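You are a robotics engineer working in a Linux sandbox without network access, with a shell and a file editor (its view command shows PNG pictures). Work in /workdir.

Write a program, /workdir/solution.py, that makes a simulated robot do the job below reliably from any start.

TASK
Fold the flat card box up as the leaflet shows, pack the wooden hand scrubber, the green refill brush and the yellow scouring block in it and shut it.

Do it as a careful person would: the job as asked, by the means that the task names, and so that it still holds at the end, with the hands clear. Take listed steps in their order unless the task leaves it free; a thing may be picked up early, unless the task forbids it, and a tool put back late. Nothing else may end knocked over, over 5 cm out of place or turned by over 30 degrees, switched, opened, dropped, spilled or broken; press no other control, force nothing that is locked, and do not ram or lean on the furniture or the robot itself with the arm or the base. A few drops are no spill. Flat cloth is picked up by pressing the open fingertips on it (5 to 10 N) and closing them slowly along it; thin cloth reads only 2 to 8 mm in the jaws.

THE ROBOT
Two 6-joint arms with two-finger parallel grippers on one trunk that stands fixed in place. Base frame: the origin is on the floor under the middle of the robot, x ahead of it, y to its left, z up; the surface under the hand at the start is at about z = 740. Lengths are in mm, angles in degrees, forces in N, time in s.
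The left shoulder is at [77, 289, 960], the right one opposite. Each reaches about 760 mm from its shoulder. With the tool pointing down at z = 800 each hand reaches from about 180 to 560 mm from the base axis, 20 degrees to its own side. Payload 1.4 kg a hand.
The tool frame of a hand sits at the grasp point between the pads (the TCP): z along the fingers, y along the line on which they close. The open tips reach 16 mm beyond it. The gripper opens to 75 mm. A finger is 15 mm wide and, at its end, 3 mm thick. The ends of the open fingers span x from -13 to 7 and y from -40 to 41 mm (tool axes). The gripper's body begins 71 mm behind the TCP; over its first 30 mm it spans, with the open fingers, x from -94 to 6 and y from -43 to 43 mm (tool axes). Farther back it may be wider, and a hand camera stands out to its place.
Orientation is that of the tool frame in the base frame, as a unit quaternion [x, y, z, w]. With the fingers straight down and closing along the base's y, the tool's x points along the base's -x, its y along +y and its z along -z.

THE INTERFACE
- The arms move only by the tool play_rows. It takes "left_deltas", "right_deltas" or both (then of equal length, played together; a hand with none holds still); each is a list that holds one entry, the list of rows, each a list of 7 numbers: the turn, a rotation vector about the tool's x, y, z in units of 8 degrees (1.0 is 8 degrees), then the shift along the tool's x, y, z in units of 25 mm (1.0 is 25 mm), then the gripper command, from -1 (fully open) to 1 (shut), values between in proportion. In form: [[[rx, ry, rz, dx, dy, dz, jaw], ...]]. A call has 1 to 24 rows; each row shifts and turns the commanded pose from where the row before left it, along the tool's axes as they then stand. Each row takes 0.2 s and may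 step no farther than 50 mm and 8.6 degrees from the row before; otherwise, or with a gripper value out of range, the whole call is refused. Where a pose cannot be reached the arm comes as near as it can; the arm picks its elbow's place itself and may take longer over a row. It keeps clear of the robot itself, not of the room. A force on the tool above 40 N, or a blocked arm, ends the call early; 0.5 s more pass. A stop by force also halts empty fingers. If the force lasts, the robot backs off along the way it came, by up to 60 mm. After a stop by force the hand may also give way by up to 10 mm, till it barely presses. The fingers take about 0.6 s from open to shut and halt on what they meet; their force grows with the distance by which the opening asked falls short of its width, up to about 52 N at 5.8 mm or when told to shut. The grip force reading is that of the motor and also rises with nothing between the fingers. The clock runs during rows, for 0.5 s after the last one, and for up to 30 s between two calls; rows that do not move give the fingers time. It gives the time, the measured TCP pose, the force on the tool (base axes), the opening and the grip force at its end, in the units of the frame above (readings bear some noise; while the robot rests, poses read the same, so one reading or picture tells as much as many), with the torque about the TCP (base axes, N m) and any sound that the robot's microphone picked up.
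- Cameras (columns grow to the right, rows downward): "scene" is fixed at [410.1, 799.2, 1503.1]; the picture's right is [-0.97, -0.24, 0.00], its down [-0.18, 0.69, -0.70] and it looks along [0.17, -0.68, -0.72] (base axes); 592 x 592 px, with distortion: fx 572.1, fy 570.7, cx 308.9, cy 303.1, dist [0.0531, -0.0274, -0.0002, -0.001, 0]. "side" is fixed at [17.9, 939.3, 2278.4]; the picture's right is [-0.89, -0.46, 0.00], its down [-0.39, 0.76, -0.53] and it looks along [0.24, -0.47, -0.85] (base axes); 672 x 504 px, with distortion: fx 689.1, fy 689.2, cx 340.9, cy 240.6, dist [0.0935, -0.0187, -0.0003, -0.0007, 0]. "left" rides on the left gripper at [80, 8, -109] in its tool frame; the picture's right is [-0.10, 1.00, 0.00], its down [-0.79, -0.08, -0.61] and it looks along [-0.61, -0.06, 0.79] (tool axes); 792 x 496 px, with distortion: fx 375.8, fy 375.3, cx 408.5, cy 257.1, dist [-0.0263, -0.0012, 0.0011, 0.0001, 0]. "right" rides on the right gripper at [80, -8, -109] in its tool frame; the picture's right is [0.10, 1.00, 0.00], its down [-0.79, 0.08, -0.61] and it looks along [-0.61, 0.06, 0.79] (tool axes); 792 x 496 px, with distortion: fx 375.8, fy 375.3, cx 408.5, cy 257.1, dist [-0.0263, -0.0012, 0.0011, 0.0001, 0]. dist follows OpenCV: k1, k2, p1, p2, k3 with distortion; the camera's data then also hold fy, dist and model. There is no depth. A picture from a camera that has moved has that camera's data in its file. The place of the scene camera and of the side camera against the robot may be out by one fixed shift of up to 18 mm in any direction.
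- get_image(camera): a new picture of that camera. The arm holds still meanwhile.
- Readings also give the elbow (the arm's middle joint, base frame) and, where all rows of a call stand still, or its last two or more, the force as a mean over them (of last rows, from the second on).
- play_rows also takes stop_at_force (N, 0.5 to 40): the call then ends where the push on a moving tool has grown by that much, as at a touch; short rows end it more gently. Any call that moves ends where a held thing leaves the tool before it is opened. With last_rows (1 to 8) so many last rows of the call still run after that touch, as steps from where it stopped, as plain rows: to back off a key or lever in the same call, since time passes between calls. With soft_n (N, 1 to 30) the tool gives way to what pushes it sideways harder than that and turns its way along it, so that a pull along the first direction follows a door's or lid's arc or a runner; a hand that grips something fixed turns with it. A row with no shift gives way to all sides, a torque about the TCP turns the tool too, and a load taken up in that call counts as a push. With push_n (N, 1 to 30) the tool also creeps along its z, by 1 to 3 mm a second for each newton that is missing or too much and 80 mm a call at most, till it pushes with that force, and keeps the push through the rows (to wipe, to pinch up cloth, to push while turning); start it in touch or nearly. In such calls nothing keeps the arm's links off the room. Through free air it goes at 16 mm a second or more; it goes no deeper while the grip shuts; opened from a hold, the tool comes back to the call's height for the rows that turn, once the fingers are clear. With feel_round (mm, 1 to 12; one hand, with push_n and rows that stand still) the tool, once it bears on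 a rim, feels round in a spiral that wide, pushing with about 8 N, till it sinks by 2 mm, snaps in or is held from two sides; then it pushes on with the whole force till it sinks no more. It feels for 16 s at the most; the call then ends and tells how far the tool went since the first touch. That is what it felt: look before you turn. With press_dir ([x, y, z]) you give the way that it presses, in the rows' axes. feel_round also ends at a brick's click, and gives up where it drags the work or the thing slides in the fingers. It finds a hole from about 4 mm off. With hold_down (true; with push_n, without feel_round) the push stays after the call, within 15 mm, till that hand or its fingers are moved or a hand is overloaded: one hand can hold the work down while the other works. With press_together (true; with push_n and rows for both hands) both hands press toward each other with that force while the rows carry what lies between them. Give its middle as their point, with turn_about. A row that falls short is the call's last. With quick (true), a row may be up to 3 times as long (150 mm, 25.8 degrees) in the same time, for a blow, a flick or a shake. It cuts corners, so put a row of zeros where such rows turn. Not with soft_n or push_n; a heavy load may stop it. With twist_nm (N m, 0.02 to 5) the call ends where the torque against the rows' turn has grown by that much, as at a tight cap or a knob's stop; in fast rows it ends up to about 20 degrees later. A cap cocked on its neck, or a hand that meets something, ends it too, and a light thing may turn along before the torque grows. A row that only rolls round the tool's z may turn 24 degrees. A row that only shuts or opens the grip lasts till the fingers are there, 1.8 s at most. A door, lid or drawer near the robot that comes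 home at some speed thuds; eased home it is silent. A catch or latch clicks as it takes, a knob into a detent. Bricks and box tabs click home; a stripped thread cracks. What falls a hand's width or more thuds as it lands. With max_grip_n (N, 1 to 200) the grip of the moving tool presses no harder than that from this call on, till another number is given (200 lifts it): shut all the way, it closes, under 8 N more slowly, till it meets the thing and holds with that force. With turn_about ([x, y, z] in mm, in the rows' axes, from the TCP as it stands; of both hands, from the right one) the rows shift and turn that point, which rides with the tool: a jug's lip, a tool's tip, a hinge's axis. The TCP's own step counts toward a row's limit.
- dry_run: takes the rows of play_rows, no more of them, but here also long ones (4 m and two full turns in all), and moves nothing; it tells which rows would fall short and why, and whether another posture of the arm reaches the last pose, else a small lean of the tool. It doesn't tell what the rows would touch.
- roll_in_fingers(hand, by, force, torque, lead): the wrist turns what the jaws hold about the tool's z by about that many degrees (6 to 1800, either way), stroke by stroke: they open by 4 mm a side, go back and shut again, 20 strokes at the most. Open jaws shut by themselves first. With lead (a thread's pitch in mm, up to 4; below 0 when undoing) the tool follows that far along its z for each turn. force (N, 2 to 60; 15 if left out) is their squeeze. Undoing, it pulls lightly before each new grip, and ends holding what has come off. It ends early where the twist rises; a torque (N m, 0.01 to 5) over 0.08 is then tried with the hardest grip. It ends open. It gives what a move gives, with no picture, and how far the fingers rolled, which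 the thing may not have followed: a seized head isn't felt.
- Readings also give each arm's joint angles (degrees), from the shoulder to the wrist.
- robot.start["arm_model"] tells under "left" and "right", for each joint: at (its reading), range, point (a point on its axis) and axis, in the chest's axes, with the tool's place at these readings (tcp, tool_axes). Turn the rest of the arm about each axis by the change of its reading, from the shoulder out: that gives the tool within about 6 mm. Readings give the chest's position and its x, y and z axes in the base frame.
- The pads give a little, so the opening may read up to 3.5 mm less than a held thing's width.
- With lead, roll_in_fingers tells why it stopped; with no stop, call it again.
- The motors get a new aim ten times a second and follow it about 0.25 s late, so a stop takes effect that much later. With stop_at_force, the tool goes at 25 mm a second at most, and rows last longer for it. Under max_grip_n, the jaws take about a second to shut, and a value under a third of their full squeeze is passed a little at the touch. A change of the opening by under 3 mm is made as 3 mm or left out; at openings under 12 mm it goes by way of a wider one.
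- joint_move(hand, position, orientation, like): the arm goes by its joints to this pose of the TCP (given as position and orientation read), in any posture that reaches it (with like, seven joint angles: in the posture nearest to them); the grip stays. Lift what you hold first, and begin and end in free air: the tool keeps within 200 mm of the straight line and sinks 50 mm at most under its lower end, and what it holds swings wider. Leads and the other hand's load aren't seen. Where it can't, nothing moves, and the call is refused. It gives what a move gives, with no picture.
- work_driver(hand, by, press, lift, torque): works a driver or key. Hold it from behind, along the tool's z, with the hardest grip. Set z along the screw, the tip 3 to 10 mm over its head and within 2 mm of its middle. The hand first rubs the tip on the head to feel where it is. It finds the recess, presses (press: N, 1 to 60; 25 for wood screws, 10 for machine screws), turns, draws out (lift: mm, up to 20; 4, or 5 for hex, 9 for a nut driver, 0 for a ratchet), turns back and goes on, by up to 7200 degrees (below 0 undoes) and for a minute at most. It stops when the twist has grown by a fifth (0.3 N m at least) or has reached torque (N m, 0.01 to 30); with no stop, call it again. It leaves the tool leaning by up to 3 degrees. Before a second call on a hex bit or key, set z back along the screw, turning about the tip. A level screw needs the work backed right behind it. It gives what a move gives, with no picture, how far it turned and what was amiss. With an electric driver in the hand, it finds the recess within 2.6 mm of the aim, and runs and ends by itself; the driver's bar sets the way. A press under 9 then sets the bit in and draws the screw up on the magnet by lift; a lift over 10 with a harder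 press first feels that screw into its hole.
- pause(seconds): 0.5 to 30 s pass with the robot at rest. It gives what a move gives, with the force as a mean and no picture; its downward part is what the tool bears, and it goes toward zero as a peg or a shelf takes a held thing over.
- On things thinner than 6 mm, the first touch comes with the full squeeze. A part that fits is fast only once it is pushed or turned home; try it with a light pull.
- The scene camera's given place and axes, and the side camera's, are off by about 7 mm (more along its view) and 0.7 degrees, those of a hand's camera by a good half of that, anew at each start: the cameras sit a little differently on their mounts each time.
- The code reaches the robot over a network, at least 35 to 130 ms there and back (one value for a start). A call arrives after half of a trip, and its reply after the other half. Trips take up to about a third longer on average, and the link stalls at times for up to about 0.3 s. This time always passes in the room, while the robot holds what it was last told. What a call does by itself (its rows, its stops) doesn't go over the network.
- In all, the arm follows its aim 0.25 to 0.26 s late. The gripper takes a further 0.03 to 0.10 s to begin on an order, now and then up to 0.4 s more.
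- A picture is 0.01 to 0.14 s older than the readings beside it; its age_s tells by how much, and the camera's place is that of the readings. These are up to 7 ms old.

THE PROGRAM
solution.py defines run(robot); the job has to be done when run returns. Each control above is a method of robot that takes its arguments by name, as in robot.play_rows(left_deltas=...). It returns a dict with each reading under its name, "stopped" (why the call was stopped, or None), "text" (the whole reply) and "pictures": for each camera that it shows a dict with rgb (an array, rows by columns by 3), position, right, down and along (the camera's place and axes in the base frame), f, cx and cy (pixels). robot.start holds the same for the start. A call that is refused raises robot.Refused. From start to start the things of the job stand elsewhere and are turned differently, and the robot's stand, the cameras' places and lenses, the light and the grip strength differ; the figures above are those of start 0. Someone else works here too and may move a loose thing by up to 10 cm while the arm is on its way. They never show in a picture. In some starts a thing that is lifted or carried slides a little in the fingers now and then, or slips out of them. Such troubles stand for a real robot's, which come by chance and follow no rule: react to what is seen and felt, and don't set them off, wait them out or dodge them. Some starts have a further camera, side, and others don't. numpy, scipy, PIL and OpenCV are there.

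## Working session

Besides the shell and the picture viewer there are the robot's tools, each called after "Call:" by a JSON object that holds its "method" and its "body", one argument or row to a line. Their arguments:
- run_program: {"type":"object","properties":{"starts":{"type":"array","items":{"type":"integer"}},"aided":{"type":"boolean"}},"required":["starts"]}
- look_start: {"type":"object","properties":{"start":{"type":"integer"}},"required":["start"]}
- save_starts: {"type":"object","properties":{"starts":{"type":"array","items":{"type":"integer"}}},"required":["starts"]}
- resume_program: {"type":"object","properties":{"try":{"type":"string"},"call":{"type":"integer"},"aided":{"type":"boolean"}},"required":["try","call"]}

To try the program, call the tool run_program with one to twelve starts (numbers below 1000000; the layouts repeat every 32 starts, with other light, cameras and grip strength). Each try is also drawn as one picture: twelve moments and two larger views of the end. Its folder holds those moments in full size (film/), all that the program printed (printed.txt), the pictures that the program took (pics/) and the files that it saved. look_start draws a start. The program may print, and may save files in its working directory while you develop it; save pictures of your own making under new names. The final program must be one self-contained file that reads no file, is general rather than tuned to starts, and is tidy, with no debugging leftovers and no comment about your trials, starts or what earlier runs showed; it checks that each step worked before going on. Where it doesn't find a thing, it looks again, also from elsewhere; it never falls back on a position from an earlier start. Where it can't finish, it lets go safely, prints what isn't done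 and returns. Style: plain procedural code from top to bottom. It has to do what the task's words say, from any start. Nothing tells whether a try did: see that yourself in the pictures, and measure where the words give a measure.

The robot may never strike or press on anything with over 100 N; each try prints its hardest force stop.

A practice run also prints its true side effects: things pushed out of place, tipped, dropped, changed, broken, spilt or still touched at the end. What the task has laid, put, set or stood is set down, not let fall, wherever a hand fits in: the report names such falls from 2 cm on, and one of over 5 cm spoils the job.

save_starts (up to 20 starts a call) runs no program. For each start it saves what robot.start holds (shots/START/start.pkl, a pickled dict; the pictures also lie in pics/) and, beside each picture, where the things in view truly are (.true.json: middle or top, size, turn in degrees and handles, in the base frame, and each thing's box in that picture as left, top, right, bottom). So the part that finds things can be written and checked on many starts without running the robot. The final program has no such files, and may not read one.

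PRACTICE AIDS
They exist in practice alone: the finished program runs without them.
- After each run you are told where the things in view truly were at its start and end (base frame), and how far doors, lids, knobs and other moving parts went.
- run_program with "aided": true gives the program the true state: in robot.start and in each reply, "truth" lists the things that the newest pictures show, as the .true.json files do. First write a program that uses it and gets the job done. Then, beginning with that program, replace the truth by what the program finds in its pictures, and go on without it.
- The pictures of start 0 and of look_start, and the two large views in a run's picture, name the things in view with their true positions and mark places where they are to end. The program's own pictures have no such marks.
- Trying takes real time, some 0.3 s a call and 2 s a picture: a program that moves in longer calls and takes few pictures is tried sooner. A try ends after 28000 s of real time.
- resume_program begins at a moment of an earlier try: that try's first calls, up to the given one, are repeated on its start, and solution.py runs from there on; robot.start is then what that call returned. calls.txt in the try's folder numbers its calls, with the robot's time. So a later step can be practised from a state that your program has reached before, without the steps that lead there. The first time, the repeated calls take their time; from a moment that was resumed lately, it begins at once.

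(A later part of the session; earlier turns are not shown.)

Call:
{"method": "run_program", "body": {
  "starts": [100,116,118,120,113,127,119,128,129,101,110,112],
  "aided": true
}}

```text
start 100: the program ran to its end; ended at 2216 s after 1234 calls; force stops 0; side effects: none; picture: runs/065_start100/film.png
truly, at the start (base frame, mm): flat card box middle [416.0, 210.0, 741.0], turned -59.0 degrees; wooden hand scrubber middle [518.0, -73.0, 754.0], turned 140.0 degrees; flat card box inside top [418.0, 211.0, 743.0], turned -59.0 degrees; green refill brush middle [457.0, -132.0, 754.0], turned -44.0 degrees; yellow scouring block middle [400.0, -195.0, 754.0], turned 133.0 degrees; flat card box wall top middle [302.0, 141.0, 741.0], turned to -0.0 degrees (shut 90.0, open 0.0); flat card box inner wall middle [277.0, 126.0, 741.0], turned to -0.0 degrees (shut 90.0, open 0.0); flat card box front wall middle [328.0, 157.0, 741.0], turned to -0.0 degrees (shut 90.0, open 0.0); flat card box left front ear middle [265.0, 263.0, 741.0], turned to -0.0 degrees (shut 90.0, open 0.0); flat card box right front ear middle [391.0, 52.0, 741.0], turned to -0.0 degrees (shut 90.0, open 0.0); flat card box left side middle [353.0, 315.0, 741.0], turned to 0.0 degrees (shut 90.0, open 0.0); flat card box right side middle [479.0, 104.0, 741.0], turned to 0.0 degrees (shut 90.0, open 0.0); flat card box back wall middle [505.0, 263.0, 741.0], turned to -0.0 degrees (shut 90.0, open 0.0); flat card box left back ear middle [441.0, 368.0, 741.0], turned to 0.0 degrees (shut 90.0, open 0.0); flat card box right back ear middle [567.0, 157.0, 741.0], turned to 0.0 degrees (shut 90.0, open 0.0); grey order tray middle [459.0, -134.0, 746.0], turned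 136.0 degrees
truly, at the end (base frame, mm): flat card box middle [383.0, 110.0, 741.0], turned -7.0 degrees; wooden hand scrubber middle [415.0, 84.0, 753.0], turned 173.0 degrees; flat card box inside top [383.0, 112.0, 743.0], turned -7.0 degrees; green refill brush middle [415.0, 147.0, 753.0], turned 20.0 degrees; yellow scouring block middle [343.0, 129.0, 753.0], turned -98.0 degrees; flat card box left back ear middle [326.0, 191.0, 768.0], turned to 89.5 degrees (shut 90.0, open 0.0); flat card box back wall middle [393.0, 187.0, 768.0], turned to 87.8 degrees (shut 90.0, open 0.0); flat card box right back ear middle [459.0, 174.0, 768.0], turned to 90.0 degrees (shut 90.0, open 0.0); flat card box left lid wing middle [294.0, 126.0, 771.0], turned to 93.9 degrees (shut 90.0, open 0.0); flat card box lid middle [384.0, 117.0, 791.0], turned to 94.8 degrees (shut 90.0, open 0.0); flat card box left side middle [288.0, 122.0, 768.0], turned to 90.8 degrees (shut 90.0, open 0.0); tea towel middle [541.0, 682.0, 760.0], its own corners [[654.0, 607.0, 769.0], [654.0, 756.0, 745.0], [440.0, 756.0, 745.0], [432.0, 611.0, 764.0]], 25% lying open; white towel tub middle [543.0, 680.0, 765.0], turned -90.0 degrees
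truly, parts that move: flat card box wall top turns from 90 (shut) to 0 (open) degrees: -0 at the start, -0 to 97.3 on the way, 74.8 at the end; flat card box inner wall turns from 90 (shut) to 0 (open) degrees: -0 at the start, -1.2 to 110.5 on the way, 104.1 at the end; flat card box front wall turns from 90 (shut) to 0 (open) degrees: -0 at the start, -0 to 90.6 on the way, 89.7 at the end; flat card box left front ear turns from 90 (shut) to 0 (open) degrees: -0 at the start, -32 to 158.7 on the way, 89.6 at the end; flat card box right front ear turns from 90 (shut) to 0 (open) degrees: -0 at the start, -36.5 to 165.7 on the way, 89.6 at the end; flat card box left side turns from 90 (shut) to 0 (open) degrees: 0 at the start, 0 to 148 on the way, 90.8 at the end; flat card box right side turns from 90 (shut) to 0 (open) degrees: 0 at the start, 0 to 149.2 on the way, 89.7 at the end; flat card box back wall turns from 90 (shut) to 0 (open) degrees: -0 at the start, -1.6 to 90.5 on the way, 87.8 at the end

start 116: the program ran to its end; ended at 1831 s after 1015 calls; force stops 0; side effects: none; picture: runs/065_start116/film.png
truly, at the start (base frame, mm): flat card box middle [424.0, 79.0, 741.0], turned 26.0 degrees; wooden hand scrubber middle [305.0, -216.0, 754.0], turned -101.0 degrees; flat card box inside top [424.0, 81.0, 743.0], turned 26.0 degrees; green refill brush middle [386.0, -241.0, 754.0], turned 75.0 degrees; yellow scouring block middle [469.0, -260.0, 754.0], turned -108.0 degrees; grey order tray middle [387.0, -238.0, 746.0], turned -105.0 degrees; flat card box left back ear middle [269.0, 118.0, 741.0], turned to 0.0 degrees (shut 90.0, open 0.0); flat card box left side middle [313.0, 26.0, 741.0], turned to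 0.0 degrees (shut 90.0, open 0.0); flat card box back wall middle [380.0, 172.0, 741.0], turned to -0.0 degrees (shut 90.0, open 0.0); flat card box left lid wing middle [235.0, 215.0, 741.0], turned to 0.0 degrees (shut 90.0, open 0.0); flat card box left front ear middle [358.0, -67.0, 741.0], turned to -0.0 degrees (shut 90.0, open 0.0); flat card box lid middle [337.0, 260.0, 741.0], turned to 0.0 degrees (shut 90.0, open 0.0); flat card box front wall middle [469.0, -14.0, 741.0], turned to -0.0 degrees (shut 90.0, open 0.0); flat card box wall top middle [482.0, -41.0, 741.0], turned to -0.0 degrees (shut 90.0, open 0.0); flat card box right back ear middle [491.0, 225.0, 741.0], turned to 0.0 degrees (shut 90.0, open 0.0); flat card box right side middle [535.0, 132.0, 741.0], turned to 0.0 degrees (shut 90.0, open 0.0)
truly, at the end (base frame, mm): flat card box middle [396.0, 118.0, 741.0], turned -6.0 degrees; wooden hand scrubber middle [428.0, 92.0, 753.0], turned 174.0 degrees; flat card box inside top [396.0, 120.0, 743.0], turned -6.0 degrees; green refill brush middle [428.0, 152.0, 753.0], turned 60.0 degrees; yellow scouring block middle [356.0, 133.0, 753.0], turned -96.0 degrees; tea towel middle [491.0, 532.0, 760.0], its own corners [[604.0, 457.0, 769.0], [604.0, 606.0, 745.0], [390.0, 606.0, 745.0], [382.0, 461.0, 764.0]], 25% lying open; white towel tub middle [493.0, 530.0, 765.0], turned -90.0 degrees; flat card box left back ear middle [338.0, 198.0, 767.0], turned to 89.5 degrees (shut 90.0, open 0.0); grey order tray middle [377.0, -232.0, 746.0], turned -105.0 degrees; flat card box back wall middle [405.0, 195.0, 768.0], turned to 87.8 degrees (shut 90.0, open 0.0); flat card box right back ear middle [471.0, 184.0, 768.0], turned to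 89.5 degrees (shut 90.0, open 0.0); flat card box left lid wing middle [305.0, 133.0, 771.0], turned to 90.2 degrees (shut 90.0, open 0.0); flat card box lid middle [397.0, 125.0, 792.0], turned to 94.5 degrees (shut 90.0, open 0.0); flat card box left side middle [301.0, 129.0, 768.0], turned to 91.1 degrees (shut 90.0, open 0.0); flat card box right lid wing middle [486.0, 113.0, 771.0], turned to 95.1 degrees (shut 90.0, open 0.0)
truly, parts that move: flat card box left back ear turns from 90 (shut) to 0 (open) degrees: 0 at the start, -42.6 to 162.8 on the way, 89.5 at the end; flat card box left side turns from 90 (shut) to 0 (open) degrees: 0 at the start, 0 to 150.5 on the way, 91.1 at the end; flat card box back wall turns from 90 (shut) to 0 (open) degrees: -0 at the start, -1.1 to 90.5 on the way, 87.8 at the end; flat card box left lid wing turns from 90 (shut) to 0 (open) degrees: 0 at the start, 0 to 166.7 on the way, 90.2 at the end; flat card box left front ear turns from 90 (shut) to 0 (open) degrees: -0 at the start, -42.7 to 164.8 on the way, 89.6 at the end; flat card box lid turns from 90 (shut) to 0 (open) degrees: 0 at the start, -0.6 to 94.5 on the way, 94.5 at the end; flat card box front wall turns from 90 (shut) to 0 (open) degrees: -0 at the start, -3.4 to 90.5 on the way, 89.5 at the end; flat card box wall top turns from 90 (shut) to 0 (open) degrees: -0 at the start, -0 to 98 on the way, 85.5 at the end

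start 118: the program ran to its end; ended at 1950 s after 1031 calls; force stops 3, the hardest at 45 N; side effects: none; picture: runs/065_start118/film.png
truly, at the start (base frame, mm): flat card box middle [384.0, 116.0, 741.0], turned -15.0 degrees; wooden hand scrubber middle [403.0, -165.0, 754.0], turned -83.0 degrees; flat card box inside top [384.0, 118.0, 743.0], turned -15.0 degrees; green refill brush middle [488.0, -163.0, 754.0], turned 93.0 degrees; yellow scouring block middle [573.0, -155.0, 754.0], turned -90.0 degrees; flat card box left side middle [265.0, 148.0, 741.0], turned to 0.0 degrees (shut 90.0, open 0.0); flat card box front wall middle [357.0, 17.0, 741.0], turned to -0.0 degrees (shut 90.0, open 0.0); flat card box left front ear middle [239.0, 49.0, 741.0], turned to -0.0 degrees (shut 90.0, open 0.0); flat card box wall top middle [349.0, -12.0, 741.0], turned to -0.0 degrees (shut 90.0, open 0.0); flat card box inner wall middle [342.0, -41.0, 741.0], turned to 0.0 degrees (shut 90.0, open 0.0); flat card box left back ear middle [292.0, 247.0, 741.0], turned to 0.0 degrees (shut 90.0, open 0.0); flat card box back wall middle [411.0, 216.0, 741.0], turned to -0.0 degrees (shut 90.0, open 0.0); flat card box right side middle [503.0, 84.0, 741.0], turned to 0.0 degrees (shut 90.0, open 0.0); flat card box right front ear middle [476.0, -15.0, 741.0], turned to -0.0 degrees (shut 90.0, open 0.0); flat card box right back ear middle [529.0, 183.0, 741.0], turned to 0.0 degrees (shut 90.0, open 0.0); flat card box lid middle [436.0, 311.0, 741.0], turned to 0.0 degrees (shut 90.0, open 0.0)
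truly, at the end (base frame, mm): flat card box middle [382.0, 96.0, 741.0], turned -6.0 degrees; wooden hand scrubber middle [412.0, 72.0, 753.0], turned -6.0 degrees; flat card box inside top [382.0, 98.0, 743.0], turned -6.0 degrees; green refill brush middle [415.0, 129.0, 753.0], turned -150.0 degrees; yellow scouring block middle [341.0, 107.0, 753.0], turned -96.0 degrees; flat card box left back ear middle [324.0, 176.0, 768.0], turned to 89.5 degrees (shut 90.0, open 0.0); flat card box back wall middle [391.0, 173.0, 768.0], turned to 87.8 degrees (shut 90.0, open 0.0); flat card box right back ear middle [457.0, 161.0, 768.0], turned to 89.5 degrees (shut 90.0, open 0.0); tea towel middle [541.0, 682.0, 760.0], its own corners [[654.0, 607.0, 769.0], [654.0, 756.0, 745.0], [440.0, 756.0, 745.0], [432.0, 611.0, 764.0]], 25% lying open; flat card box left lid wing middle [293.0, 111.0, 771.0], turned to 94.3 degrees (shut 90.0, open 0.0); flat card box lid middle [383.0, 103.0, 791.0], turned to 94.8 degrees (shut 90.0, open 0.0); white towel tub middle [543.0, 680.0, 765.0], turned -90.0 degrees; flat card box left side middle [287.0, 107.0, 768.0], turned to 90.5 degrees (shut 90.0, open 0.0)
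truly, parts that move: flat card box left side turns from 90 (shut) to 0 (open) degrees: 0 at the start, 0 to 150.8 on the way, 90.5 at the end; flat card box front wall turns from 90 (shut) to 0 (open) degrees: -0 at the start, -0 to 90.5 on the way, 89.5 at the end; flat card box left front ear turns from 90 (shut) to 0 (open) degrees: -0 at the start, -43.7 to 158.5 on the way, 89.6 at the end; flat card box wall top turns from 90 (shut) to 0 (open) degrees: -0 at the start, -0 to 98.7 on the way, 80.9 at the end; flat card box inner wall turns from 90 (shut) to 0 (open) degrees: 0 at the start, 0 to 102.6 on the way, 98.2 at the end; flat card box left back ear turns from 90 (shut) to 0 (open) degrees: 0 at the start, -43.7 to 165 on the way, 89.5 at the end; flat card box back wall turns from 90 (shut) to 0 (open) degrees: -0 at the start, -0.7 to 90.5 on the way, 87.8 at the end; flat card box right side turns from 90 (shut) to 0 (open) degrees: 0 at the start, 0 to 154.3 on the way, 89.8 at the end

start 120: the program ran to its end; ended at 1724 s after 1015 calls; force stops 0; side effects: none; picture: runs/065_start120/film.png
truly, at the start (base frame, mm): flat card box middle [391.0, 246.0, 741.0], turned -77.0 degrees; wooden hand scrubber middle [596.0, -163.0, 754.0], turned 81.0 degrees; flat card box inside top [393.0, 246.0, 743.0], turned -77.0 degrees; green refill brush middle [514.0, -141.0, 754.0], turned -103.0 degrees; yellow scouring block middle [430.0, -124.0, 754.0], turned 74.0 degrees; flat card box front wall middle [291.0, 222.0, 741.0], turned to -0.0 degrees (shut 90.0, open 0.0); flat card box right front ear middle [320.0, 102.0, 741.0], turned to -0.0 degrees (shut 90.0, open 0.0); flat card box right side middle [420.0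, 126.0, 741.0], turned to 0.0 degrees (shut 90.0, open 0.0); flat card box wall top middle [262.0, 215.0, 741.0], turned to -0.0 degrees (shut 90.0, open 0.0); flat card box inner wall middle [233.0, 208.0, 741.0], turned to -0.0 degrees (shut 90.0, open 0.0); flat card box back wall middle [492.0, 269.0, 741.0], turned to -0.0 degrees (shut 90.0, open 0.0); flat card box right back ear middle [520.0, 150.0, 741.0], turned to 0.0 degrees (shut 90.0, open 0.0); flat card box left front ear middle [263.0, 342.0, 741.0], turned to -0.0 degrees (shut 90.0, open 0.0); flat card box left side middle [363.0, 366.0, 741.0], turned to 0.0 degrees (shut 90.0, open 0.0); flat card box left back ear middle [463.0, 389.0, 741.0], turned to 0.0 degrees (shut 90.0, open 0.0); flat card box lid middle [587.0, 292.0, 741.0], turned to 0.0 degrees (shut 90.0, open 0.0)
truly, at the end (base frame, mm): flat card box middle [401.0, 116.0, 741.0], turned -7.0 degrees; wooden hand scrubber middle [431.0, 90.0, 753.0], turned -7.0 degrees; flat card box inside top [402.0, 118.0, 743.0], turned -7.0 degrees; green refill brush middle [434.0, 146.0, 753.0], turned -47.0 degrees; yellow scouring block middle [361.0, 130.0, 753.0], turned 83.0 degrees; flat card box left back ear middle [343.0, 197.0, 768.0], turned to 89.5 degrees (shut 90.0, open 0.0); flat card box back wall middle [410.0, 193.0, 768.0], turned to 87.8 degrees (shut 90.0, open 0.0); flat card box left lid wing middle [311.0, 131.0, 771.0], turned to 90.8 degrees (shut 90.0, open 0.0); flat card box right back ear middle [477.0, 181.0, 768.0], turned to 89.5 degrees (shut 90.0, open 0.0); flat card box lid middle [402.0, 123.0, 792.0], turned to 94.6 degrees (shut 90.0, open 0.0); flat card box left side middle [306.0, 127.0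, 768.0], turned to 90.0 degrees (shut 90.0, open 0.0); tea towel middle [541.0, 682.0, 760.0], its own corners [[654.0, 607.0, 769.0], [654.0, 756.0, 745.0], [440.0, 756.0, 745.0], [432.0, 611.0, 764.0]], 25% lying open; white towel tub middle [543.0, 680.0, 765.0], turned -90.0 degrees; flat card box right lid wing middle [492.0, 110.0, 771.0], turned to 94.7 degrees (shut 90.0, open 0.0)
truly, parts that move: flat card box front wall turns from 90 (shut) to 0 (open) degrees: -0 at the start, -0 to 90.6 on the way, 89.5 at the end; flat card box right front ear turns from 90 (shut) to 0 (open) degrees: -0 at the start, -38.6 to 162.6 on the way, 89.6 at the end; flat card box right side turns from 90 (shut) to 0 (open) degrees: 0 at the start, 0 to 149.6 on the way, 89.9 at the end; flat card box wall top turns from 90 (shut) to 0 (open) degrees: -0 at the start, -0 to 98.3 on the way, 80.4 at the end; flat card box inner wall turns from 90 (shut) to 0 (open) degrees: -0 at the start, -0 to 108.3 on the way, 98.7 at the end; flat card box back wall turns from 90 (shut) to 0 (open) degrees: -0 at the start, -1.8 to 90.5 on the way, 87.8 at the end; flat card box right back ear turns from 90 (shut) to 0 (open) degrees: 0 at the start, -38.6 to 166.9 on the way, 89.5 at the end; flat card box left front ear turns from 90 (shut) to 0 (open) degrees: -0 at the start, -28 to 163.5 on the way, 89.6 at the end

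start 113: the program ran to its end; ended at 2429 s after 1282 calls; force stops 0; side effects: none; picture: runs/065_start113/film.png
truly, at the start (base frame, mm): flat card box middle [447.0, 260.0, 741.0], turned -84.0 degrees; wooden hand scrubber middle [618.0, 11.0, 754.0], turned 100.0 degrees; flat card box inside top [449.0, 260.0, 743.0], turned -84.0 degrees; green refill brush middle [533.0, 6.0, 754.0], turned -84.0 degrees; yellow scouring block middle [449.0, -6.0, 754.0], turned 93.0 degrees; flat card box wall top middle [314.0, 247.0, 741.0], turned to -0.0 degrees (shut 90.0, open 0.0); flat card box front wall middle [344.0, 250.0, 741.0], turned to -0.0 degrees (shut 90.0, open 0.0); flat card box inner wall middle [285.0, 244.0, 741.0], turned to -0.0 degrees (shut 90.0, open 0.0); flat card box right front ear middle [357.0, 127.0, 741.0], turned to -0.0 degrees (shut 90.0, open 0.0); flat card box left front ear middle [333.0, 372.0, 741.0], turned to -0.0 degrees (shut 90.0, open 0.0); flat card box right side middle [459.0, 137.0, 741.0], turned to 0.0 degrees (shut 90.0, open 0.0); flat card box left side middle [435.0, 382.0, 741.0], turned to 0.0 degrees (shut 90.0, open 0.0); flat card box back wall middle [550.0, 270.0, 741.0], turned to -0.0 degrees (shut 90.0, open 0.0); flat card box right back ear middle [561.0, 148.0, 741.0], turned to 0.0 degrees (shut 90.0, open 0.0); flat card box left back ear middle [537.0, 392.0, 741.0], turned to 0.0 degrees (shut 90.0, open 0.0); grey order tray middle [534.0, 3.0, 746.0], turned 96.0 degrees
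truly, at the end (base frame, mm): flat card box middle [362.0, 159.0, 741.0], turned 3.0 degrees; wooden hand scrubber middle [392.0, 140.0, 753.0], turned -177.0 degrees; flat card box inside top [362.0, 161.0, 743.0], turned 3.0 degrees; green refill brush middle [379.0, 195.0, 753.0], turned -19.0 degrees; yellow scouring block middle [317.0, 173.0, 753.0], turned 90.0 degrees; flat card box back wall middle [358.0, 237.0, 768.0], turned to 87.8 degrees (shut 90.0, open 0.0); flat card box left back ear middle [291.0, 229.0, 768.0], turned to 89.5 degrees (shut 90.0, open 0.0); flat card box right back ear middle [425.0, 236.0, 768.0], turned to 89.5 degrees (shut 90.0, open 0.0); flat card box lid middle [361.0, 166.0, 791.0], turned to 94.9 degrees (shut 90.0, open 0.0); flat card box left lid wing middle [270.0, 159.0, 771.0], turned to 92.3 degrees (shut 90.0, open 0.0); flat card box left side middle [265.0, 154.0, 768.0], turned to 90.1 degrees (shut 90.0, open 0.0); flat card box right lid wing middle [452.0, 169.0, 771.0], turned to 92.6 degrees (shut 90.0, open 0.0); flat card box right side middle [458.0, 164.0, 768.0], turned to 90.3 degrees (shut 90.0, open 0.0); flat card box wall top middle [365.0, 86.0, 795.0], turned to 80.4 degrees (shut 90.0, open 0.0); flat card box lid flap middle [365.0, 94.0, 766.0], turned to 84.9 degrees (shut 90.0, open 0.0); flat card box inner wall middle [365.0, 89.0, 770.0], turned to 98.8 degrees (shut 90.0, open 0.0)
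truly, parts that move: flat card box wall top turns from 90 (shut) to 0 (open) degrees: -0 at the start, -0 to 98.8 on the way, 80.4 at the end; flat card box front wall turns from 90 (shut) to 0 (open) degrees: -0 at the start, -0.1 to 90.7 on the way, 89.5 at the end; flat card box inner wall turns from 90 (shut) to 0 (open) degrees: -0 at the start, -0 to 112.3 on the way, 98.8 at the end; flat card box right front ear turns from 90 (shut) to 0 (open) degrees: -0 at the start, -41.6 to 161.9 on the way, 89.6 at the end; flat card box left front ear turns from 90 (shut) to 0 (open) degrees: -0 at the start, -43.3 to 163.6 on the way, 89.6 at the end; flat card box right side turns from 90 (shut) to 0 (open) degrees: 0 at the start, 0 to 150.5 on the way, 90.3 at the end; flat card box left side turns from 90 (shut) to 0 (open) degrees: 0 at the start, 0 to 150.8 on the way, 90.1 at the end; flat card box back wall turns from 90 (shut) to 0 (open) degrees: -0 at the start, -0.8 to 90.5 on the way, 87.8 at the end

start 127: the program ran to its end; ended at 1729 s after 995 calls; force stops 0; side effects: none; picture: runs/065_start127/film.png
truly, at the start (base frame, mm): flat card box middle [425.0, 184.0, 741.0], turned -54.0 degrees; wooden hand scrubber middle [617.0, -130.0, 754.0], turned 99.0 degrees; flat card box inside top [427.0, 185.0, 743.0], turned -54.0 degrees; green refill brush middle [532.0, -136.0, 754.0], turned -85.0 degrees; yellow scouring block middle [448.0, -147.0, 754.0], turned 92.0 degrees; flat card box left front ear middle [270.0, 224.0, 741.0], turned to -0.0 degrees (shut 90.0, open 0.0); flat card box left side middle [353.0, 284.0, 741.0], turned to 0.0 degrees (shut 90.0, open 0.0); flat card box front wall middle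 [342.0, 123.0, 741.0], turned to -0.0 degrees (shut 90.0, open 0.0); flat card box wall top middle [317.0, 106.0, 741.0], turned to -0.0 degrees (shut 90.0, open 0.0); flat card box inner wall middle [294.0, 89.0, 741.0], turned to -0.0 degrees (shut 90.0, open 0.0); flat card box left back ear middle [437.0, 344.0, 741.0], turned to 0.0 degrees (shut 90.0, open 0.0); flat card box back wall middle [509.0, 244.0, 741.0], turned to -0.0 degrees (shut 90.0, open 0.0); grey order tray middle [533.0, -139.0, 746.0], turned 95.0 degrees; flat card box right front ear middle [414.0, 24.0, 741.0], turned to -0.0 degrees (shut 90.0, open 0.0); flat card box right side middle [498.0, 84.0, 741.0], turned to 0.0 degrees (shut 90.0, open 0.0); flat card box right back ear middle [581.0, 144.0, 741.0], turned to 0.0 degrees (shut 90.0, open 0.0)
truly, at the end (base frame, mm): flat card box middle [400.0, 111.0, 741.0], turned -6.0 degrees; wooden hand scrubber middle [432.0, 90.0, 753.0], turned -5.0 degrees; flat card box inside top [400.0, 113.0, 743.0], turned -6.0 degrees; green refill brush middle [435.0, 149.0, 753.0], turned 20.0 degrees; flat card box left back ear middle [341.0, 191.0, 768.0], turned to 89.5 degrees (shut 90.0, open 0.0); flat card box back wall middle [408.0, 189.0, 768.0], turned to 87.7 degrees (shut 90.0, open 0.0); flat card box left lid wing middle [310.0, 125.0, 772.0], turned to 94.7 degrees (shut 90.0, open 0.0); flat card box right back ear middle [474.0, 178.0, 768.0], turned to 89.6 degrees (shut 90.0, open 0.0); flat card box lid middle [401.0, 118.0, 792.0], turned to 94.2 degrees (shut 90.0, open 0.0); flat card box left side middle [304.0, 121.0, 768.0], turned to 90.4 degrees (shut 90.0, open 0.0)
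truly, parts that move: flat card box left front ear turns from 90 (shut) to 0 (open) degrees: -0 at the start, -25.4 to 158.5 on the way, 89.6 at the end; flat card box left side turns from 90 (shut) to 0 (open) degrees: 0 at the start, 0 to 145.7 on the way, 90.4 at the end; flat card box front wall turns from 90 (shut) to 0 (open) degrees: -0 at the start, -0.3 to 90.9 on the way, 89.5 at the end; flat card box wall top turns from 90 (shut) to 0 (open) degrees: -0 at the start, -0 to 99.1 on the way, 80.6 at the end; flat card box inner wall turns from 90 (shut) to 0 (open) degrees: -0 at the start, -1 to 104.9 on the way, 98.5 at the end; flat card box left back ear turns from 90 (shut) to 0 (open) degrees: 0 at the start, -25.3 to 165 on the way, 89.5 at the end; flat card box back wall turns from 90 (shut) to 0 (open) degrees: -0 at the start, -0.7 to 90.5 on the way, 87.7 at the end; flat card box right front ear turns from 90 (shut) to 0 (open) degrees: -0 at the start, -29.4 to 162.6 on the way, 89.6 at the end

start 119: the program ran to its end; ended at 1524 s after 782 calls; force stops 1, the hardest at 40 N; side effects: none; picture: runs/065_start119/film.png
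truly, at the start (base frame, mm): flat card box middle [474.0, 178.0, 741.0], turned -13.0 degrees; wooden hand scrubber middle [616.0, -153.0, 754.0], turned 120.0 degrees; flat card box inside top [475.0, 179.0, 743.0], turned -13.0 degrees; green refill brush middle [539.0, -187.0, 754.0], turned -64.0 degrees; yellow scouring block middle [464.0, -227.0, 754.0], turned 113.0 degrees; flat card box left front ear middle [331.0, 106.0, 741.0], turned to -0.0 degrees (shut 90.0, open 0.0); flat card box wall top middle [444.0, 48.0, 741.0], turned to -0.0 degrees (shut 90.0, open 0.0); flat card box front wall middle [451.0, 77.0, 741.0], turned to -0.0 degrees (shut 90.0, open 0.0); flat card box inner wall middle [437.0, 19.0, 741.0], turned to 0.0 degrees (shut 90.0, open 0.0); flat card box left side middle [355.0, 206.0, 741.0], turned to 0.0 degrees (shut 90.0, open 0.0); flat card box left back ear middle [378.0, 306.0, 741.0], turned to 0.0 degrees (shut 90.0, open 0.0); flat card box right front ear middle [571.0, 49.0, 741.0], turned to -0.0 degrees (shut 90.0, open 0.0); flat card box back wall middle [498.0, 278.0, 741.0], turned to -0.0 degrees (shut 90.0, open 0.0); flat card box right side middle [594.0, 149.0, 741.0], turned to 0.0 degrees (shut 90.0, open 0.0); flat card box left lid wing middle [412.0, 402.0, 741.0], turned to 0.0 degrees (shut 90.0, open 0.0); flat card box right back ear middle [618.0, 249.0, 741.0], turned to 0.0 degrees (shut 90.0, open 0.0)
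truly, at the end (base frame, mm): flat card box middle [108.0, 315.0, 54.0], turned 175.0 degrees; wooden hand scrubber middle [616.0, -153.0, 754.0], turned 120.0 degrees; green refill brush middle [539.0, -187.0, 754.0], turned -64.0 degrees; yellow scouring block middle [464.0, -227.0, 754.0], turned 113.0 degrees; grey order tray middle [540.0, -190.0, 746.0], turned 116.0 degrees
truly, parts that move: flat card box left front ear turns from 90 (shut) to 0 (open) degrees: -0 at the start, -34.4 to 158.8 on the way, 89.6 at the end; flat card box wall top turns from 90 (shut) to 0 (open) degrees: -0 at the start, -0 to 98.7 on the way, 85.6 at the end; flat card box front wall turns from 90 (shut) to 0 (open) degrees: -0 at the start, -0 to 90.5 on the way, 89.5 at the end; flat card box inner wall turns from 90 (shut) to 0 (open) degrees: 0 at the start, 0 to 111.3 on the way, 93.6 at the end; flat card box left side turns from 90 (shut) to 0 (open) degrees: 0 at the start, 0 to 148.6 on the way, 89 at the end; flat card box left back ear turns from 90 (shut) to 0 (open) degrees: 0 at the start, -34.3 to 165.5 on the way, 89.3 at the end; flat card box right front ear turns from 90 (shut) to 0 (open) degrees: -0 at the start, -37.8 to 158.9 on the way, 89.6 at the end; flat card box back wall turns from 90 (shut) to 0 (open) degrees: -0 at the start, -1.4 to 3.3 on the way, 0 at the end

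start 128: the program ran to its end; ended at 1848 s after 1022 calls; force stops 1, the hardest at 40 N; side effects: none; picture: runs/065_start128/film.png
truly, at the start (base frame, mm): flat card box middle [530.0, 149.0, 741.0], turned 33.0 degrees; wooden hand scrubber middle [359.0, -213.0, 754.0], turned -93.0 degrees; flat card box inside top [529.0, 150.0, 743.0], turned 33.0 degrees; green refill brush middle [443.0, -227.0, 754.0], turned 83.0 degrees; yellow scouring block middle [527.0, -235.0, 754.0], turned -100.0 degrees; grey order tray middle [443.0, -224.0, 746.0], turned -97.0 degrees; flat card box left back ear middle [371.0, 168.0, 741.0], turned to 0.0 degrees (shut 90.0, open 0.0); flat card box left lid wing middle [325.0, 259.0, 741.0], turned to 0.0 degrees (shut 90.0, open 0.0); flat card box left side middle [427.0, 81.0, 741.0], turned to 0.0 degrees (shut 90.0, open 0.0); flat card box left front ear middle [483.0, -4.0, 741.0], turned to -0.0 degrees (shut 90.0, open 0.0); flat card box back wall middle [474.0, 235.0, 741.0], turned to -0.0 degrees (shut 90.0, open 0.0); flat card box lid middle [421.0, 317.0, 741.0], turned to 0.0 degrees (shut 90.0, open 0.0); flat card box lid flap middle [370.0, 396.0, 741.0], turned to 0.0 degrees (shut 90.0, open 0.0); flat card box front wall middle [587.0, 62.0, 741.0], turned to -0.0 degrees (shut 90.0, open 0.0); flat card box inner wall middle [619.0, 12.0, 741.0], turned to 0.0 degrees (shut 90.0, open 0.0); flat card box wall top middle [603.0, 37.0, 741.0], turned to -0.0 degrees (shut 90.0, open 0.0)
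truly, at the end (base frame, mm): flat card box middle [390.0, 92.0, 742.0], turned 8.0 degrees; wooden hand scrubber middle [359.0, -213.0, 754.0], turned -93.0 degrees; flat card box inside top [390.0, 93.0, 743.0], turned 8.0 degrees; green refill brush middle [443.0, -227.0, 754.0], turned 83.0 degrees; yellow scouring block middle [527.0, -235.0, 754.0], turned -100.0 degrees; flat card box lid flap middle [348.0, 383.0, 741.0], turned to 0.0 degrees (shut 90.0, open 0.0); flat card box lid middle [361.0, 291.0, 742.0], turned to -0.0 degrees (shut 90.0, open 0.0); flat card box left lid wing middle [250.0, 278.0, 742.0], turned to 0.1 degrees (shut 90.0, open 0.0); flat card box right lid wing middle [472.0, 310.0, 742.0], turned to 0.2 degrees (shut 90.0, open 0.0); grey order tray middle [443.0, -224.0, 746.0], turned -97.0 degrees; flat card box back wall middle [375.0, 194.0, 742.0], turned to 0.0 degrees (shut 90.0, open 0.0); flat card box left back ear middle [311.0, 155.0, 770.0], turned to 89.2 degrees (shut 90.0, open 0.0); flat card box right back ear middle [446.0, 174.0, 768.0], turned to 88.3 degrees (shut 90.0, open 0.0); flat card box left side middle [292.0, 77.0, 768.0], turned to 85.1 degrees (shut 90.0, open 0.0)
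truly, parts that move: flat card box left back ear turns from 90 (shut) to 0 (open) degrees: 0 at the start, -32.2 to 164.3 on the way, 89.2 at the end; flat card box left lid wing turns from 90 (shut) to 0 (open) degrees: 0 at the start, 0 to 0.1 on the way, 0.1 at the end; flat card box left side turns from 90 (shut) to 0 (open) degrees: 0 at the start, 0 to 147.9 on the way, 85.1 at the end; flat card box left front ear turns from 90 (shut) to 0 (open) degrees: -0 at the start, -32.3 to 164.3 on the way, 89.1 at the end; flat card box back wall turns from 90 (shut) to 0 (open) degrees: -0 at the start, -0.9 to 0.2 on the way, 0 at the end; flat card box lid turns from 90 (shut) to 0 (open) degrees: 0 at the start, -0.1 to 0.3 on the way, -0 at the end; flat card box lid flap turns from 90 (shut) to 0 (open) degrees: 0 at the start, 0 to 0 on the way, 0 at the end; flat card box front wall turns from 90 (shut) to 0 (open) degrees: -0 at the start, -0 to 0.6 on the way, -0 at the end

start 129: the program ran to its end; ended at 1696 s after 958 calls; force stops 0; side effects: none; picture: runs/065_start129/film.png
truly, at the start (base frame, mm): flat card box middle [381.0, 70.0, 741.0], turned -10.0 degrees; wooden hand scrubber middle [472.0, -235.0, 754.0], turned 102.0 degrees; flat card box inside top [382.0, 71.0, 743.0], turned -10.0 degrees; green refill brush middle [388.0, -244.0, 754.0], turned -82.0 degrees; yellow scouring block middle [304.0, -259.0, 754.0], turned 95.0 degrees; grey order tray middle [388.0, -247.0, 746.0], turned 98.0 degrees; flat card box left side middle [260.0, 92.0, 741.0], turned to 0.0 degrees (shut 90.0, open 0.0); flat card box left front ear middle [242.0, -9.0, 741.0], turned to -0.0 degrees (shut 90.0, open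 0.0); flat card box inner wall middle [352.0, -90.0, 741.0], turned to 0.0 degrees (shut 90.0, open 0.0); flat card box front wall middle [363.0, -32.0, 741.0], turned to -0.0 degrees (shut 90.0, open 0.0); flat card box wall top middle [358.0, -61.0, 741.0], turned to -0.0 degrees (shut 90.0, open 0.0); flat card box left back ear middle [279.0, 193.0, 741.0], turned to 0.0 degrees (shut 90.0, open 0.0); flat card box back wall middle [400.0, 171.0, 741.0], turned to -0.0 degrees (shut 90.0, open 0.0); flat card box right front ear middle [484.0, -53.0, 741.0], turned to -0.0 degrees (shut 90.0, open 0.0); flat card box right side middle [503.0, 48.0, 741.0], turned to 0.0 degrees (shut 90.0, open 0.0); flat card box left lid wing middle [308.0, 291.0, 741.0], turned to 0.0 degrees (shut 90.0, open 0.0)
truly, at the end (base frame, mm): flat card box middle [393.0, 112.0, 741.0], turned -6.0 degrees; wooden hand scrubber middle [424.0, 88.0, 753.0], turned 174.0 degrees; flat card box inside top [393.0, 114.0, 743.0], turned -6.0 degrees; green refill brush middle [425.0, 146.0, 753.0], turned 31.0 degrees; yellow scouring block middle [352.0, 126.0, 753.0], turned 84.0 degrees; tea towel middle [491.0, 582.0, 760.0], its own corners [[604.0, 507.0, 769.0], [604.0, 656.0, 745.0], [390.0, 656.0, 745.0], [382.0, 511.0, 764.0]], 25% lying open; grey order tray middle [400.0, -245.0, 746.0], turned 98.0 degrees; white towel tub middle [493.0, 580.0, 765.0], turned -90.0 degrees; flat card box left back ear middle [334.0, 192.0, 768.0], turned to 89.5 degrees (shut 90.0, open 0.0); flat card box back wall middle [401.0, 189.0, 768.0], turned to 87.8 degrees (shut 90.0, open 0.0); flat card box right back ear middle [468.0, 177.0, 768.0], turned to 89.5 degrees (shut 90.0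, open 0.0); flat card box left lid wing middle [303.0, 127.0, 771.0], turned to 92.8 degrees (shut 90.0, open 0.0); flat card box lid middle [393.0, 119.0, 791.0], turned to 94.8 degrees (shut 90.0, open 0.0); flat card box left side middle [297.0, 123.0, 768.0], turned to 90.5 degrees (shut 90.0, open 0.0)
truly, parts that move: flat card box left side turns from 90 (shut) to 0 (open) degrees: 0 at the start, 0 to 147 on the way, 90.5 at the end; flat card box left front ear turns from 90 (shut) to 0 (open) degrees: -0 at the start, -27.9 to 158.5 on the way, 89.6 at the end; flat card box inner wall turns from 90 (shut) to 0 (open) degrees: 0 at the start, -1.6 to 109.5 on the way, 98.3 at the end; flat card box front wall turns from 90 (shut) to 0 (open) degrees: -0 at the start, -0 to 90.7 on the way, 89.5 at the end; flat card box wall top turns from 90 (shut) to 0 (open) degrees: -0 at the start, -0 to 98.7 on the way, 80.9 at the end; flat card box left back ear turns from 90 (shut) to 0 (open) degrees: 0 at the start, -27.9 to 164.5 on the way, 89.5 at the end; flat card box back wall turns from 90 (shut) to 0 (open) degrees: -0 at the start, -0.6 to 90.5 on the way, 87.8 at the end; flat card box right front ear turns from 90 (shut) to 0 (open) degrees: -0 at the start, -48.9 to 164.1 on the way, 89.6 at the end

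start 101: the program ran to its end; ended at 2809 s after 1724 calls; force stops 1, the hardest at 40 N; side effects: none; picture: runs/065_start101/film.png
truly, at the start (base frame, mm): flat card box middle [459.0, 168.0, 741.0], turned -70.0 degrees; wooden hand scrubber middle [657.0, -171.0, 754.0], turned 50.0 degrees; flat card box inside top [460.0, 169.0, 743.0], turned -70.0 degrees; green refill brush middle [598.0, -110.0, 754.0], turned -134.0 degrees; yellow scouring block middle [535.0, -53.0, 754.0], turned 43.0 degrees; flat card box inner wall middle [306.0, 113.0, 741.0], turned to -0.0 degrees (shut 90.0, open 0.0); flat card box wall top middle [334.0, 123.0, 741.0], turned to -0.0 degrees (shut 90.0, open 0.0); flat card box front wall middle [362.0, 133.0, 741.0], turned to -0.0 degrees (shut 90.0, open 0.0); flat card box left front ear middle [321.0, 249.0, 741.0], turned to -0.0 degrees (shut 90.0, open 0.0); flat card box right front ear middle [404.0, 18.0, 741.0], turned to -0.0 degrees (shut 90.0, open 0.0); flat card box left side middle [417.0, 284.0, 741.0], turned to 0.0 degrees (shut 90.0, open 0.0); grey order tray middle [596.0, -112.0, 746.0], turned 46.0 degrees; flat card box right side middle [501.0, 53.0, 741.0], turned to -0.0 degrees (shut 90.0, open 0.0); flat card box back wall middle [556.0, 203.0, 741.0], turned to -0.0 degrees (shut 90.0, open 0.0); flat card box left back ear middle [514.0, 319.0, 741.0], turned to 0.0 degrees (shut 90.0, open 0.0); flat card box right back ear middle [597.0, 87.0, 741.0], turned to 0.0 degrees (shut 90.0, open 0.0)
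truly, at the end (base frame, mm): flat card box middle [380.0, 81.0, 741.0], turned -2.0 degrees; wooden hand scrubber middle [434.0, 58.0, 753.0], turned -2.0 degrees; flat card box inside top [380.0, 83.0, 743.0], turned -2.0 degrees; green refill brush middle [412.0, 104.0, 753.0], turned -147.0 degrees; yellow scouring block middle [343.0, 87.0, 753.0], turned 89.0 degrees; flat card box lid flap middle [382.0, 151.0, 942.0], turned to -19.9 degrees (shut 90.0, open 0.0); flat card box lid middle [382.0, 170.0, 852.0], turned to 54.6 degrees (shut 90.0, open 0.0); flat card box left lid wing middle [290.0, 152.0, 849.0], turned to 89.7 degrees (shut 90.0, open 0.0); flat card box back wall middle [382.0, 174.0, 763.0], turned to 51.9 degrees (shut 90.0, open 0.0); flat card box left back ear middle [315.0, 157.0, 767.0], turned to 88.4 degrees (shut 90.0, open 0.0); flat card box right lid wing middle [474.0, 147.0, 849.0], turned to 89.8 degrees (shut 90.0, open 0.0); flat card box right back ear middle [448.0, 152.0, 767.0], turned to 89.7 degrees (shut 90.0, open 0.0); flat card box left side middle [284.0, 84.0, 768.0], turned to 91.4 degrees (shut 90.0, open 0.0)
truly, parts that move: flat card box inner wall turns from 90 (shut) to 0 (open) degrees: -0 at the start, -1.5 to 108.9 on the way, 97.5 at the end; flat card box wall top turns from 90 (shut) to 0 (open) degrees: -0 at the start, -0 to 97.5 on the way, 81.6 at the end; flat card box front wall turns from 90 (shut) to 0 (open) degrees: -0 at the start, -0.1 to 90.6 on the way, 89.5 at the end; flat card box left front ear turns from 90 (shut) to 0 (open) degrees: -0 at the start, -27.9 to 160.4 on the way, 89.6 at the end; flat card box right front ear turns from 90 (shut) to 0 (open) degrees: -0 at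 the start, -45.9 to 164.7 on the way, 89.6 at the end; flat card box left side turns from 90 (shut) to 0 (open) degrees: 0 at the start, 0 to 147 on the way, 91.4 at the end; flat card box right side turns from 90 (shut) to 0 (open) degrees: -0 at the start, -0 to 151.6 on the way, 91.4 at the end; flat card box back wall turns from 90 (shut) to 0 (open) degrees: -0 at the start, -0.6 to 90.5 on the way, 51.9 at the end

start 110: the program ran to its end; ended at 2576 s after 1578 calls; force stops 0; side effects: none; picture: runs/065_start110/film.png
truly, at the start (base frame, mm): flat card box middle [431.0, 197.0, 741.0], turned 25.0 degrees; wooden hand scrubber middle [429.0, -173.0, 754.0], turned -68.0 degrees; flat card box inside top [430.0, 198.0, 743.0], turned 25.0 degrees; green refill brush middle [511.0, -150.0, 754.0], turned 108.0 degrees; yellow scouring block middle [591.0, -121.0, 754.0], turned -75.0 degrees; grey order tray middle [510.0, -147.0, 746.0], turned -72.0 degrees; flat card box left side middle [319.0, 144.0, 741.0], turned to -0.0 degrees (shut 90.0, open 0.0); flat card box left front ear middle [363.0, 51.0, 741.0], turned to -0.0 degrees (shut 90.0, open 0.0); flat card box left back ear middle [276.0, 237.0, 741.0], turned to 0.0 degrees (shut 90.0, open 0.0); flat card box front wall middle [475.0, 103.0, 741.0], turned to -0.0 degrees (shut 90.0, open 0.0); flat card box inner wall middle [500.0, 50.0, 741.0], turned to 0.0 degrees (shut 90.0, open 0.0); flat card box wall top middle [488.0, 77.0, 741.0], turned to -0.0 degrees (shut 90.0, open 0.0); flat card box back wall middle [386.0, 290.0, 741.0], turned to -0.0 degrees (shut 90.0, open 0.0); flat card box left lid wing middle [242.0, 334.0, 741.0], turned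 to 0.0 degrees (shut 90.0, open 0.0); flat card box lid middle [345.0, 379.0, 741.0], turned to -0.0 degrees (shut 90.0, open 0.0); flat card box right side middle [542.0, 250.0, 741.0], turned to -0.0 degrees (shut 90.0, open 0.0)
truly, at the end (base frame, mm): flat card box middle [375.0, 88.0, 741.0], turned -9.0 degrees; wooden hand scrubber middle [405.0, 49.0, 753.0], turned -8.0 degrees; flat card box inside top [376.0, 90.0, 743.0], turned -9.0 degrees; green refill brush middle [406.0, 116.0, 753.0], turned 110.0 degrees; yellow scouring block middle [333.0, 109.0, 753.0], turned 83.0 degrees; flat card box left lid wing middle [284.0, 178.0, 851.0], turned to 52.9 degrees (shut 90.0, open 0.0); flat card box lid flap middle [384.0, 141.0, 934.0], turned to 39.4 degrees (shut 90.0, open 0.0); flat card box lid middle [390.0, 178.0, 852.0], turned to 53.6 degrees (shut 90.0, open 0.0); flat card box left back ear middle [321.0, 172.0, 767.0], turned to 88.5 degrees (shut 90.0, open 0.0); flat card box back wall middle [390.0, 180.0, 762.0], turned to 51.8 degrees (shut 90.0, open 0.0); flat card box right lid wing middle [477.0, 143.0, 850.0], turned to 90.2 degrees (shut 90.0, open 0.0); flat card box right back ear middle [453.0, 151.0, 767.0], turned to 88.4 degrees (shut 90.0, open 0.0); flat card box left side middle [281.0, 104.0, 768.0], turned to 91.4 degrees (shut 90.0, open 0.0)
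truly, parts that move: flat card box left side turns from 90 (shut) to 0 (open) degrees: -0 at the start, -0 to 158.2 on the way, 91.4 at the end; flat card box left front ear turns from 90 (shut) to 0 (open) degrees: -0 at the start, -69 to 161.7 on the way, 89.6 at the end; flat card box left back ear turns from 90 (shut) to 0 (open) degrees: 0 at the start, -69 to 163.5 on the way, 88.5 at the end; flat card box front wall turns from 90 (shut) to 0 (open) degrees: -0 at the start, -2.4 to 90.9 on the way, 89.5 at the end; flat card box inner wall turns from 90 (shut) to 0 (open) degrees: 0 at the start, -1.3 to 110.6 on the way, 96.2 at the end; flat card box wall top turns from 90 (shut) to 0 (open) degrees: -0 at the start, -0 to 98.5 on the way, 82.9 at the end; flat card box back wall turns from 90 (shut) to 0 (open) degrees: -0 at the start, -1.1 to 90.5 on the way, 51.8 at the end; flat card box left lid wing turns from 90 (shut) to 0 (open) degrees: 0 at the start, 0 to 163.3 on the way, 52.9 at the end

start 112: the program ran to its end; ended at 1762 s after 978 calls; force stops 0; side effects: none; picture: runs/065_start112/film.png
truly, at the start (base frame, mm): flat card box middle [374.0, 175.0, 741.0], turned -29.0 degrees; wooden hand scrubber middle [548.0, -228.0, 754.0], turned 21.0 degrees; flat card box inside top [374.0, 176.0, 743.0], turned -29.0 degrees; green refill brush middle [527.0, -145.0, 754.0], turned -163.0 degrees; yellow scouring block middle [500.0, -65.0, 754.0], turned 14.0 degrees; flat card box front wall middle [324.0, 84.0, 741.0], turned to -0.0 degrees (shut 90.0, open 0.0); flat card box left side middle [266.0, 234.0, 741.0], turned to -0.0 degrees (shut 90.0, open 0.0); flat card box back wall middle [423.0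, 265.0, 741.0], turned to -0.0 degrees (shut 90.0, open 0.0); flat card box wall top middle [310.0, 58.0, 741.0], turned to -0.0 degrees (shut 90.0, open 0.0); flat card box right side middle [482.0, 116.0, 741.0], turned to 0.0 degrees (shut 90.0, open 0.0); flat card box left front ear middle [216.0, 144.0, 741.0], turned to -0.0 degrees (shut 90.0, open 0.0); flat card box left back ear middle [315.0, 324.0, 741.0], turned to 0.0 degrees (shut 90.0, open 0.0); flat card box inner wall middle [296.0, 32.0, 741.0], turned to 0.0 degrees (shut 90.0, open 0.0); grey order tray middle [524.0, -146.0, 746.0], turned 17.0 degrees; flat card box right front ear middle [432.0, 26.0, 741.0], turned to -0.0 degrees (shut 90.0, open 0.0); flat card box right back ear middle [531.0, 206.0, 741.0], turned to 0.0 degrees (shut 90.0, open 0.0)
truly, at the end (base frame, mm): flat card box middle [394.0, 110.0, 741.0], turned -7.0 degrees; wooden hand scrubber middle [426.0, 85.0, 753.0], turned -6.0 degrees; flat card box inside top [394.0, 112.0, 743.0], turned -7.0 degrees; flat card box left back ear middle [336.0, 191.0, 768.0], turned to 89.5 degrees (shut 90.0, open 0.0); flat card box back wall middle [403.0, 187.0, 768.0], turned to 87.8 degrees (shut 90.0, open 0.0); flat card box right back ear middle [469.0, 175.0, 768.0], turned to 89.5 degrees (shut 90.0, open 0.0); flat card box left lid wing middle [305.0, 125.0, 771.0], turned to 93.9 degrees (shut 90.0, open 0.0); flat card box lid middle [395.0, 117.0, 791.0], turned to 94.8 degrees (shut 90.0, open 0.0); flat card box left side middle [298.0, 121.0, 768.0], turned to 90.6 degrees (shut 90.0, open 0.0)
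truly, parts that move: flat card box front wall turns from 90 (shut) to 0 (open) degrees: -0 at the start, -0 to 90.5 on the way, 89.5 at the end; flat card box left side turns from 90 (shut) to 0 (open) degrees: -0 at the start, -0 to 148.3 on the way, 90.6 at the end; flat card box back wall turns from 90 (shut) to 0 (open) degrees: -0 at the start, -0.6 to 90.5 on the way, 87.8 at the end; flat card box wall top turns from 90 (shut) to 0 (open) degrees: -0 at the start, -0 to 98.4 on the way, 80.6 at the end; flat card box right side turns from 90 (shut) to 0 (open) degrees: 0 at the start, 0 to 149 on the way, 89.7 at the end; flat card box left front ear turns from 90 (shut) to 0 (open) degrees: -0 at the start, -33.7 to 161.8 on the way, 89.6 at the end; flat card box left back ear turns from 90 (shut) to 0 (open) degrees: 0 at the start, -33.6 to 162.3 on the way, 89.5 at the end; flat card box inner wall turns from 90 (shut) to 0 (open) degrees: 0 at the start, 0 to 105.5 on the way, 98.5 at the end
```

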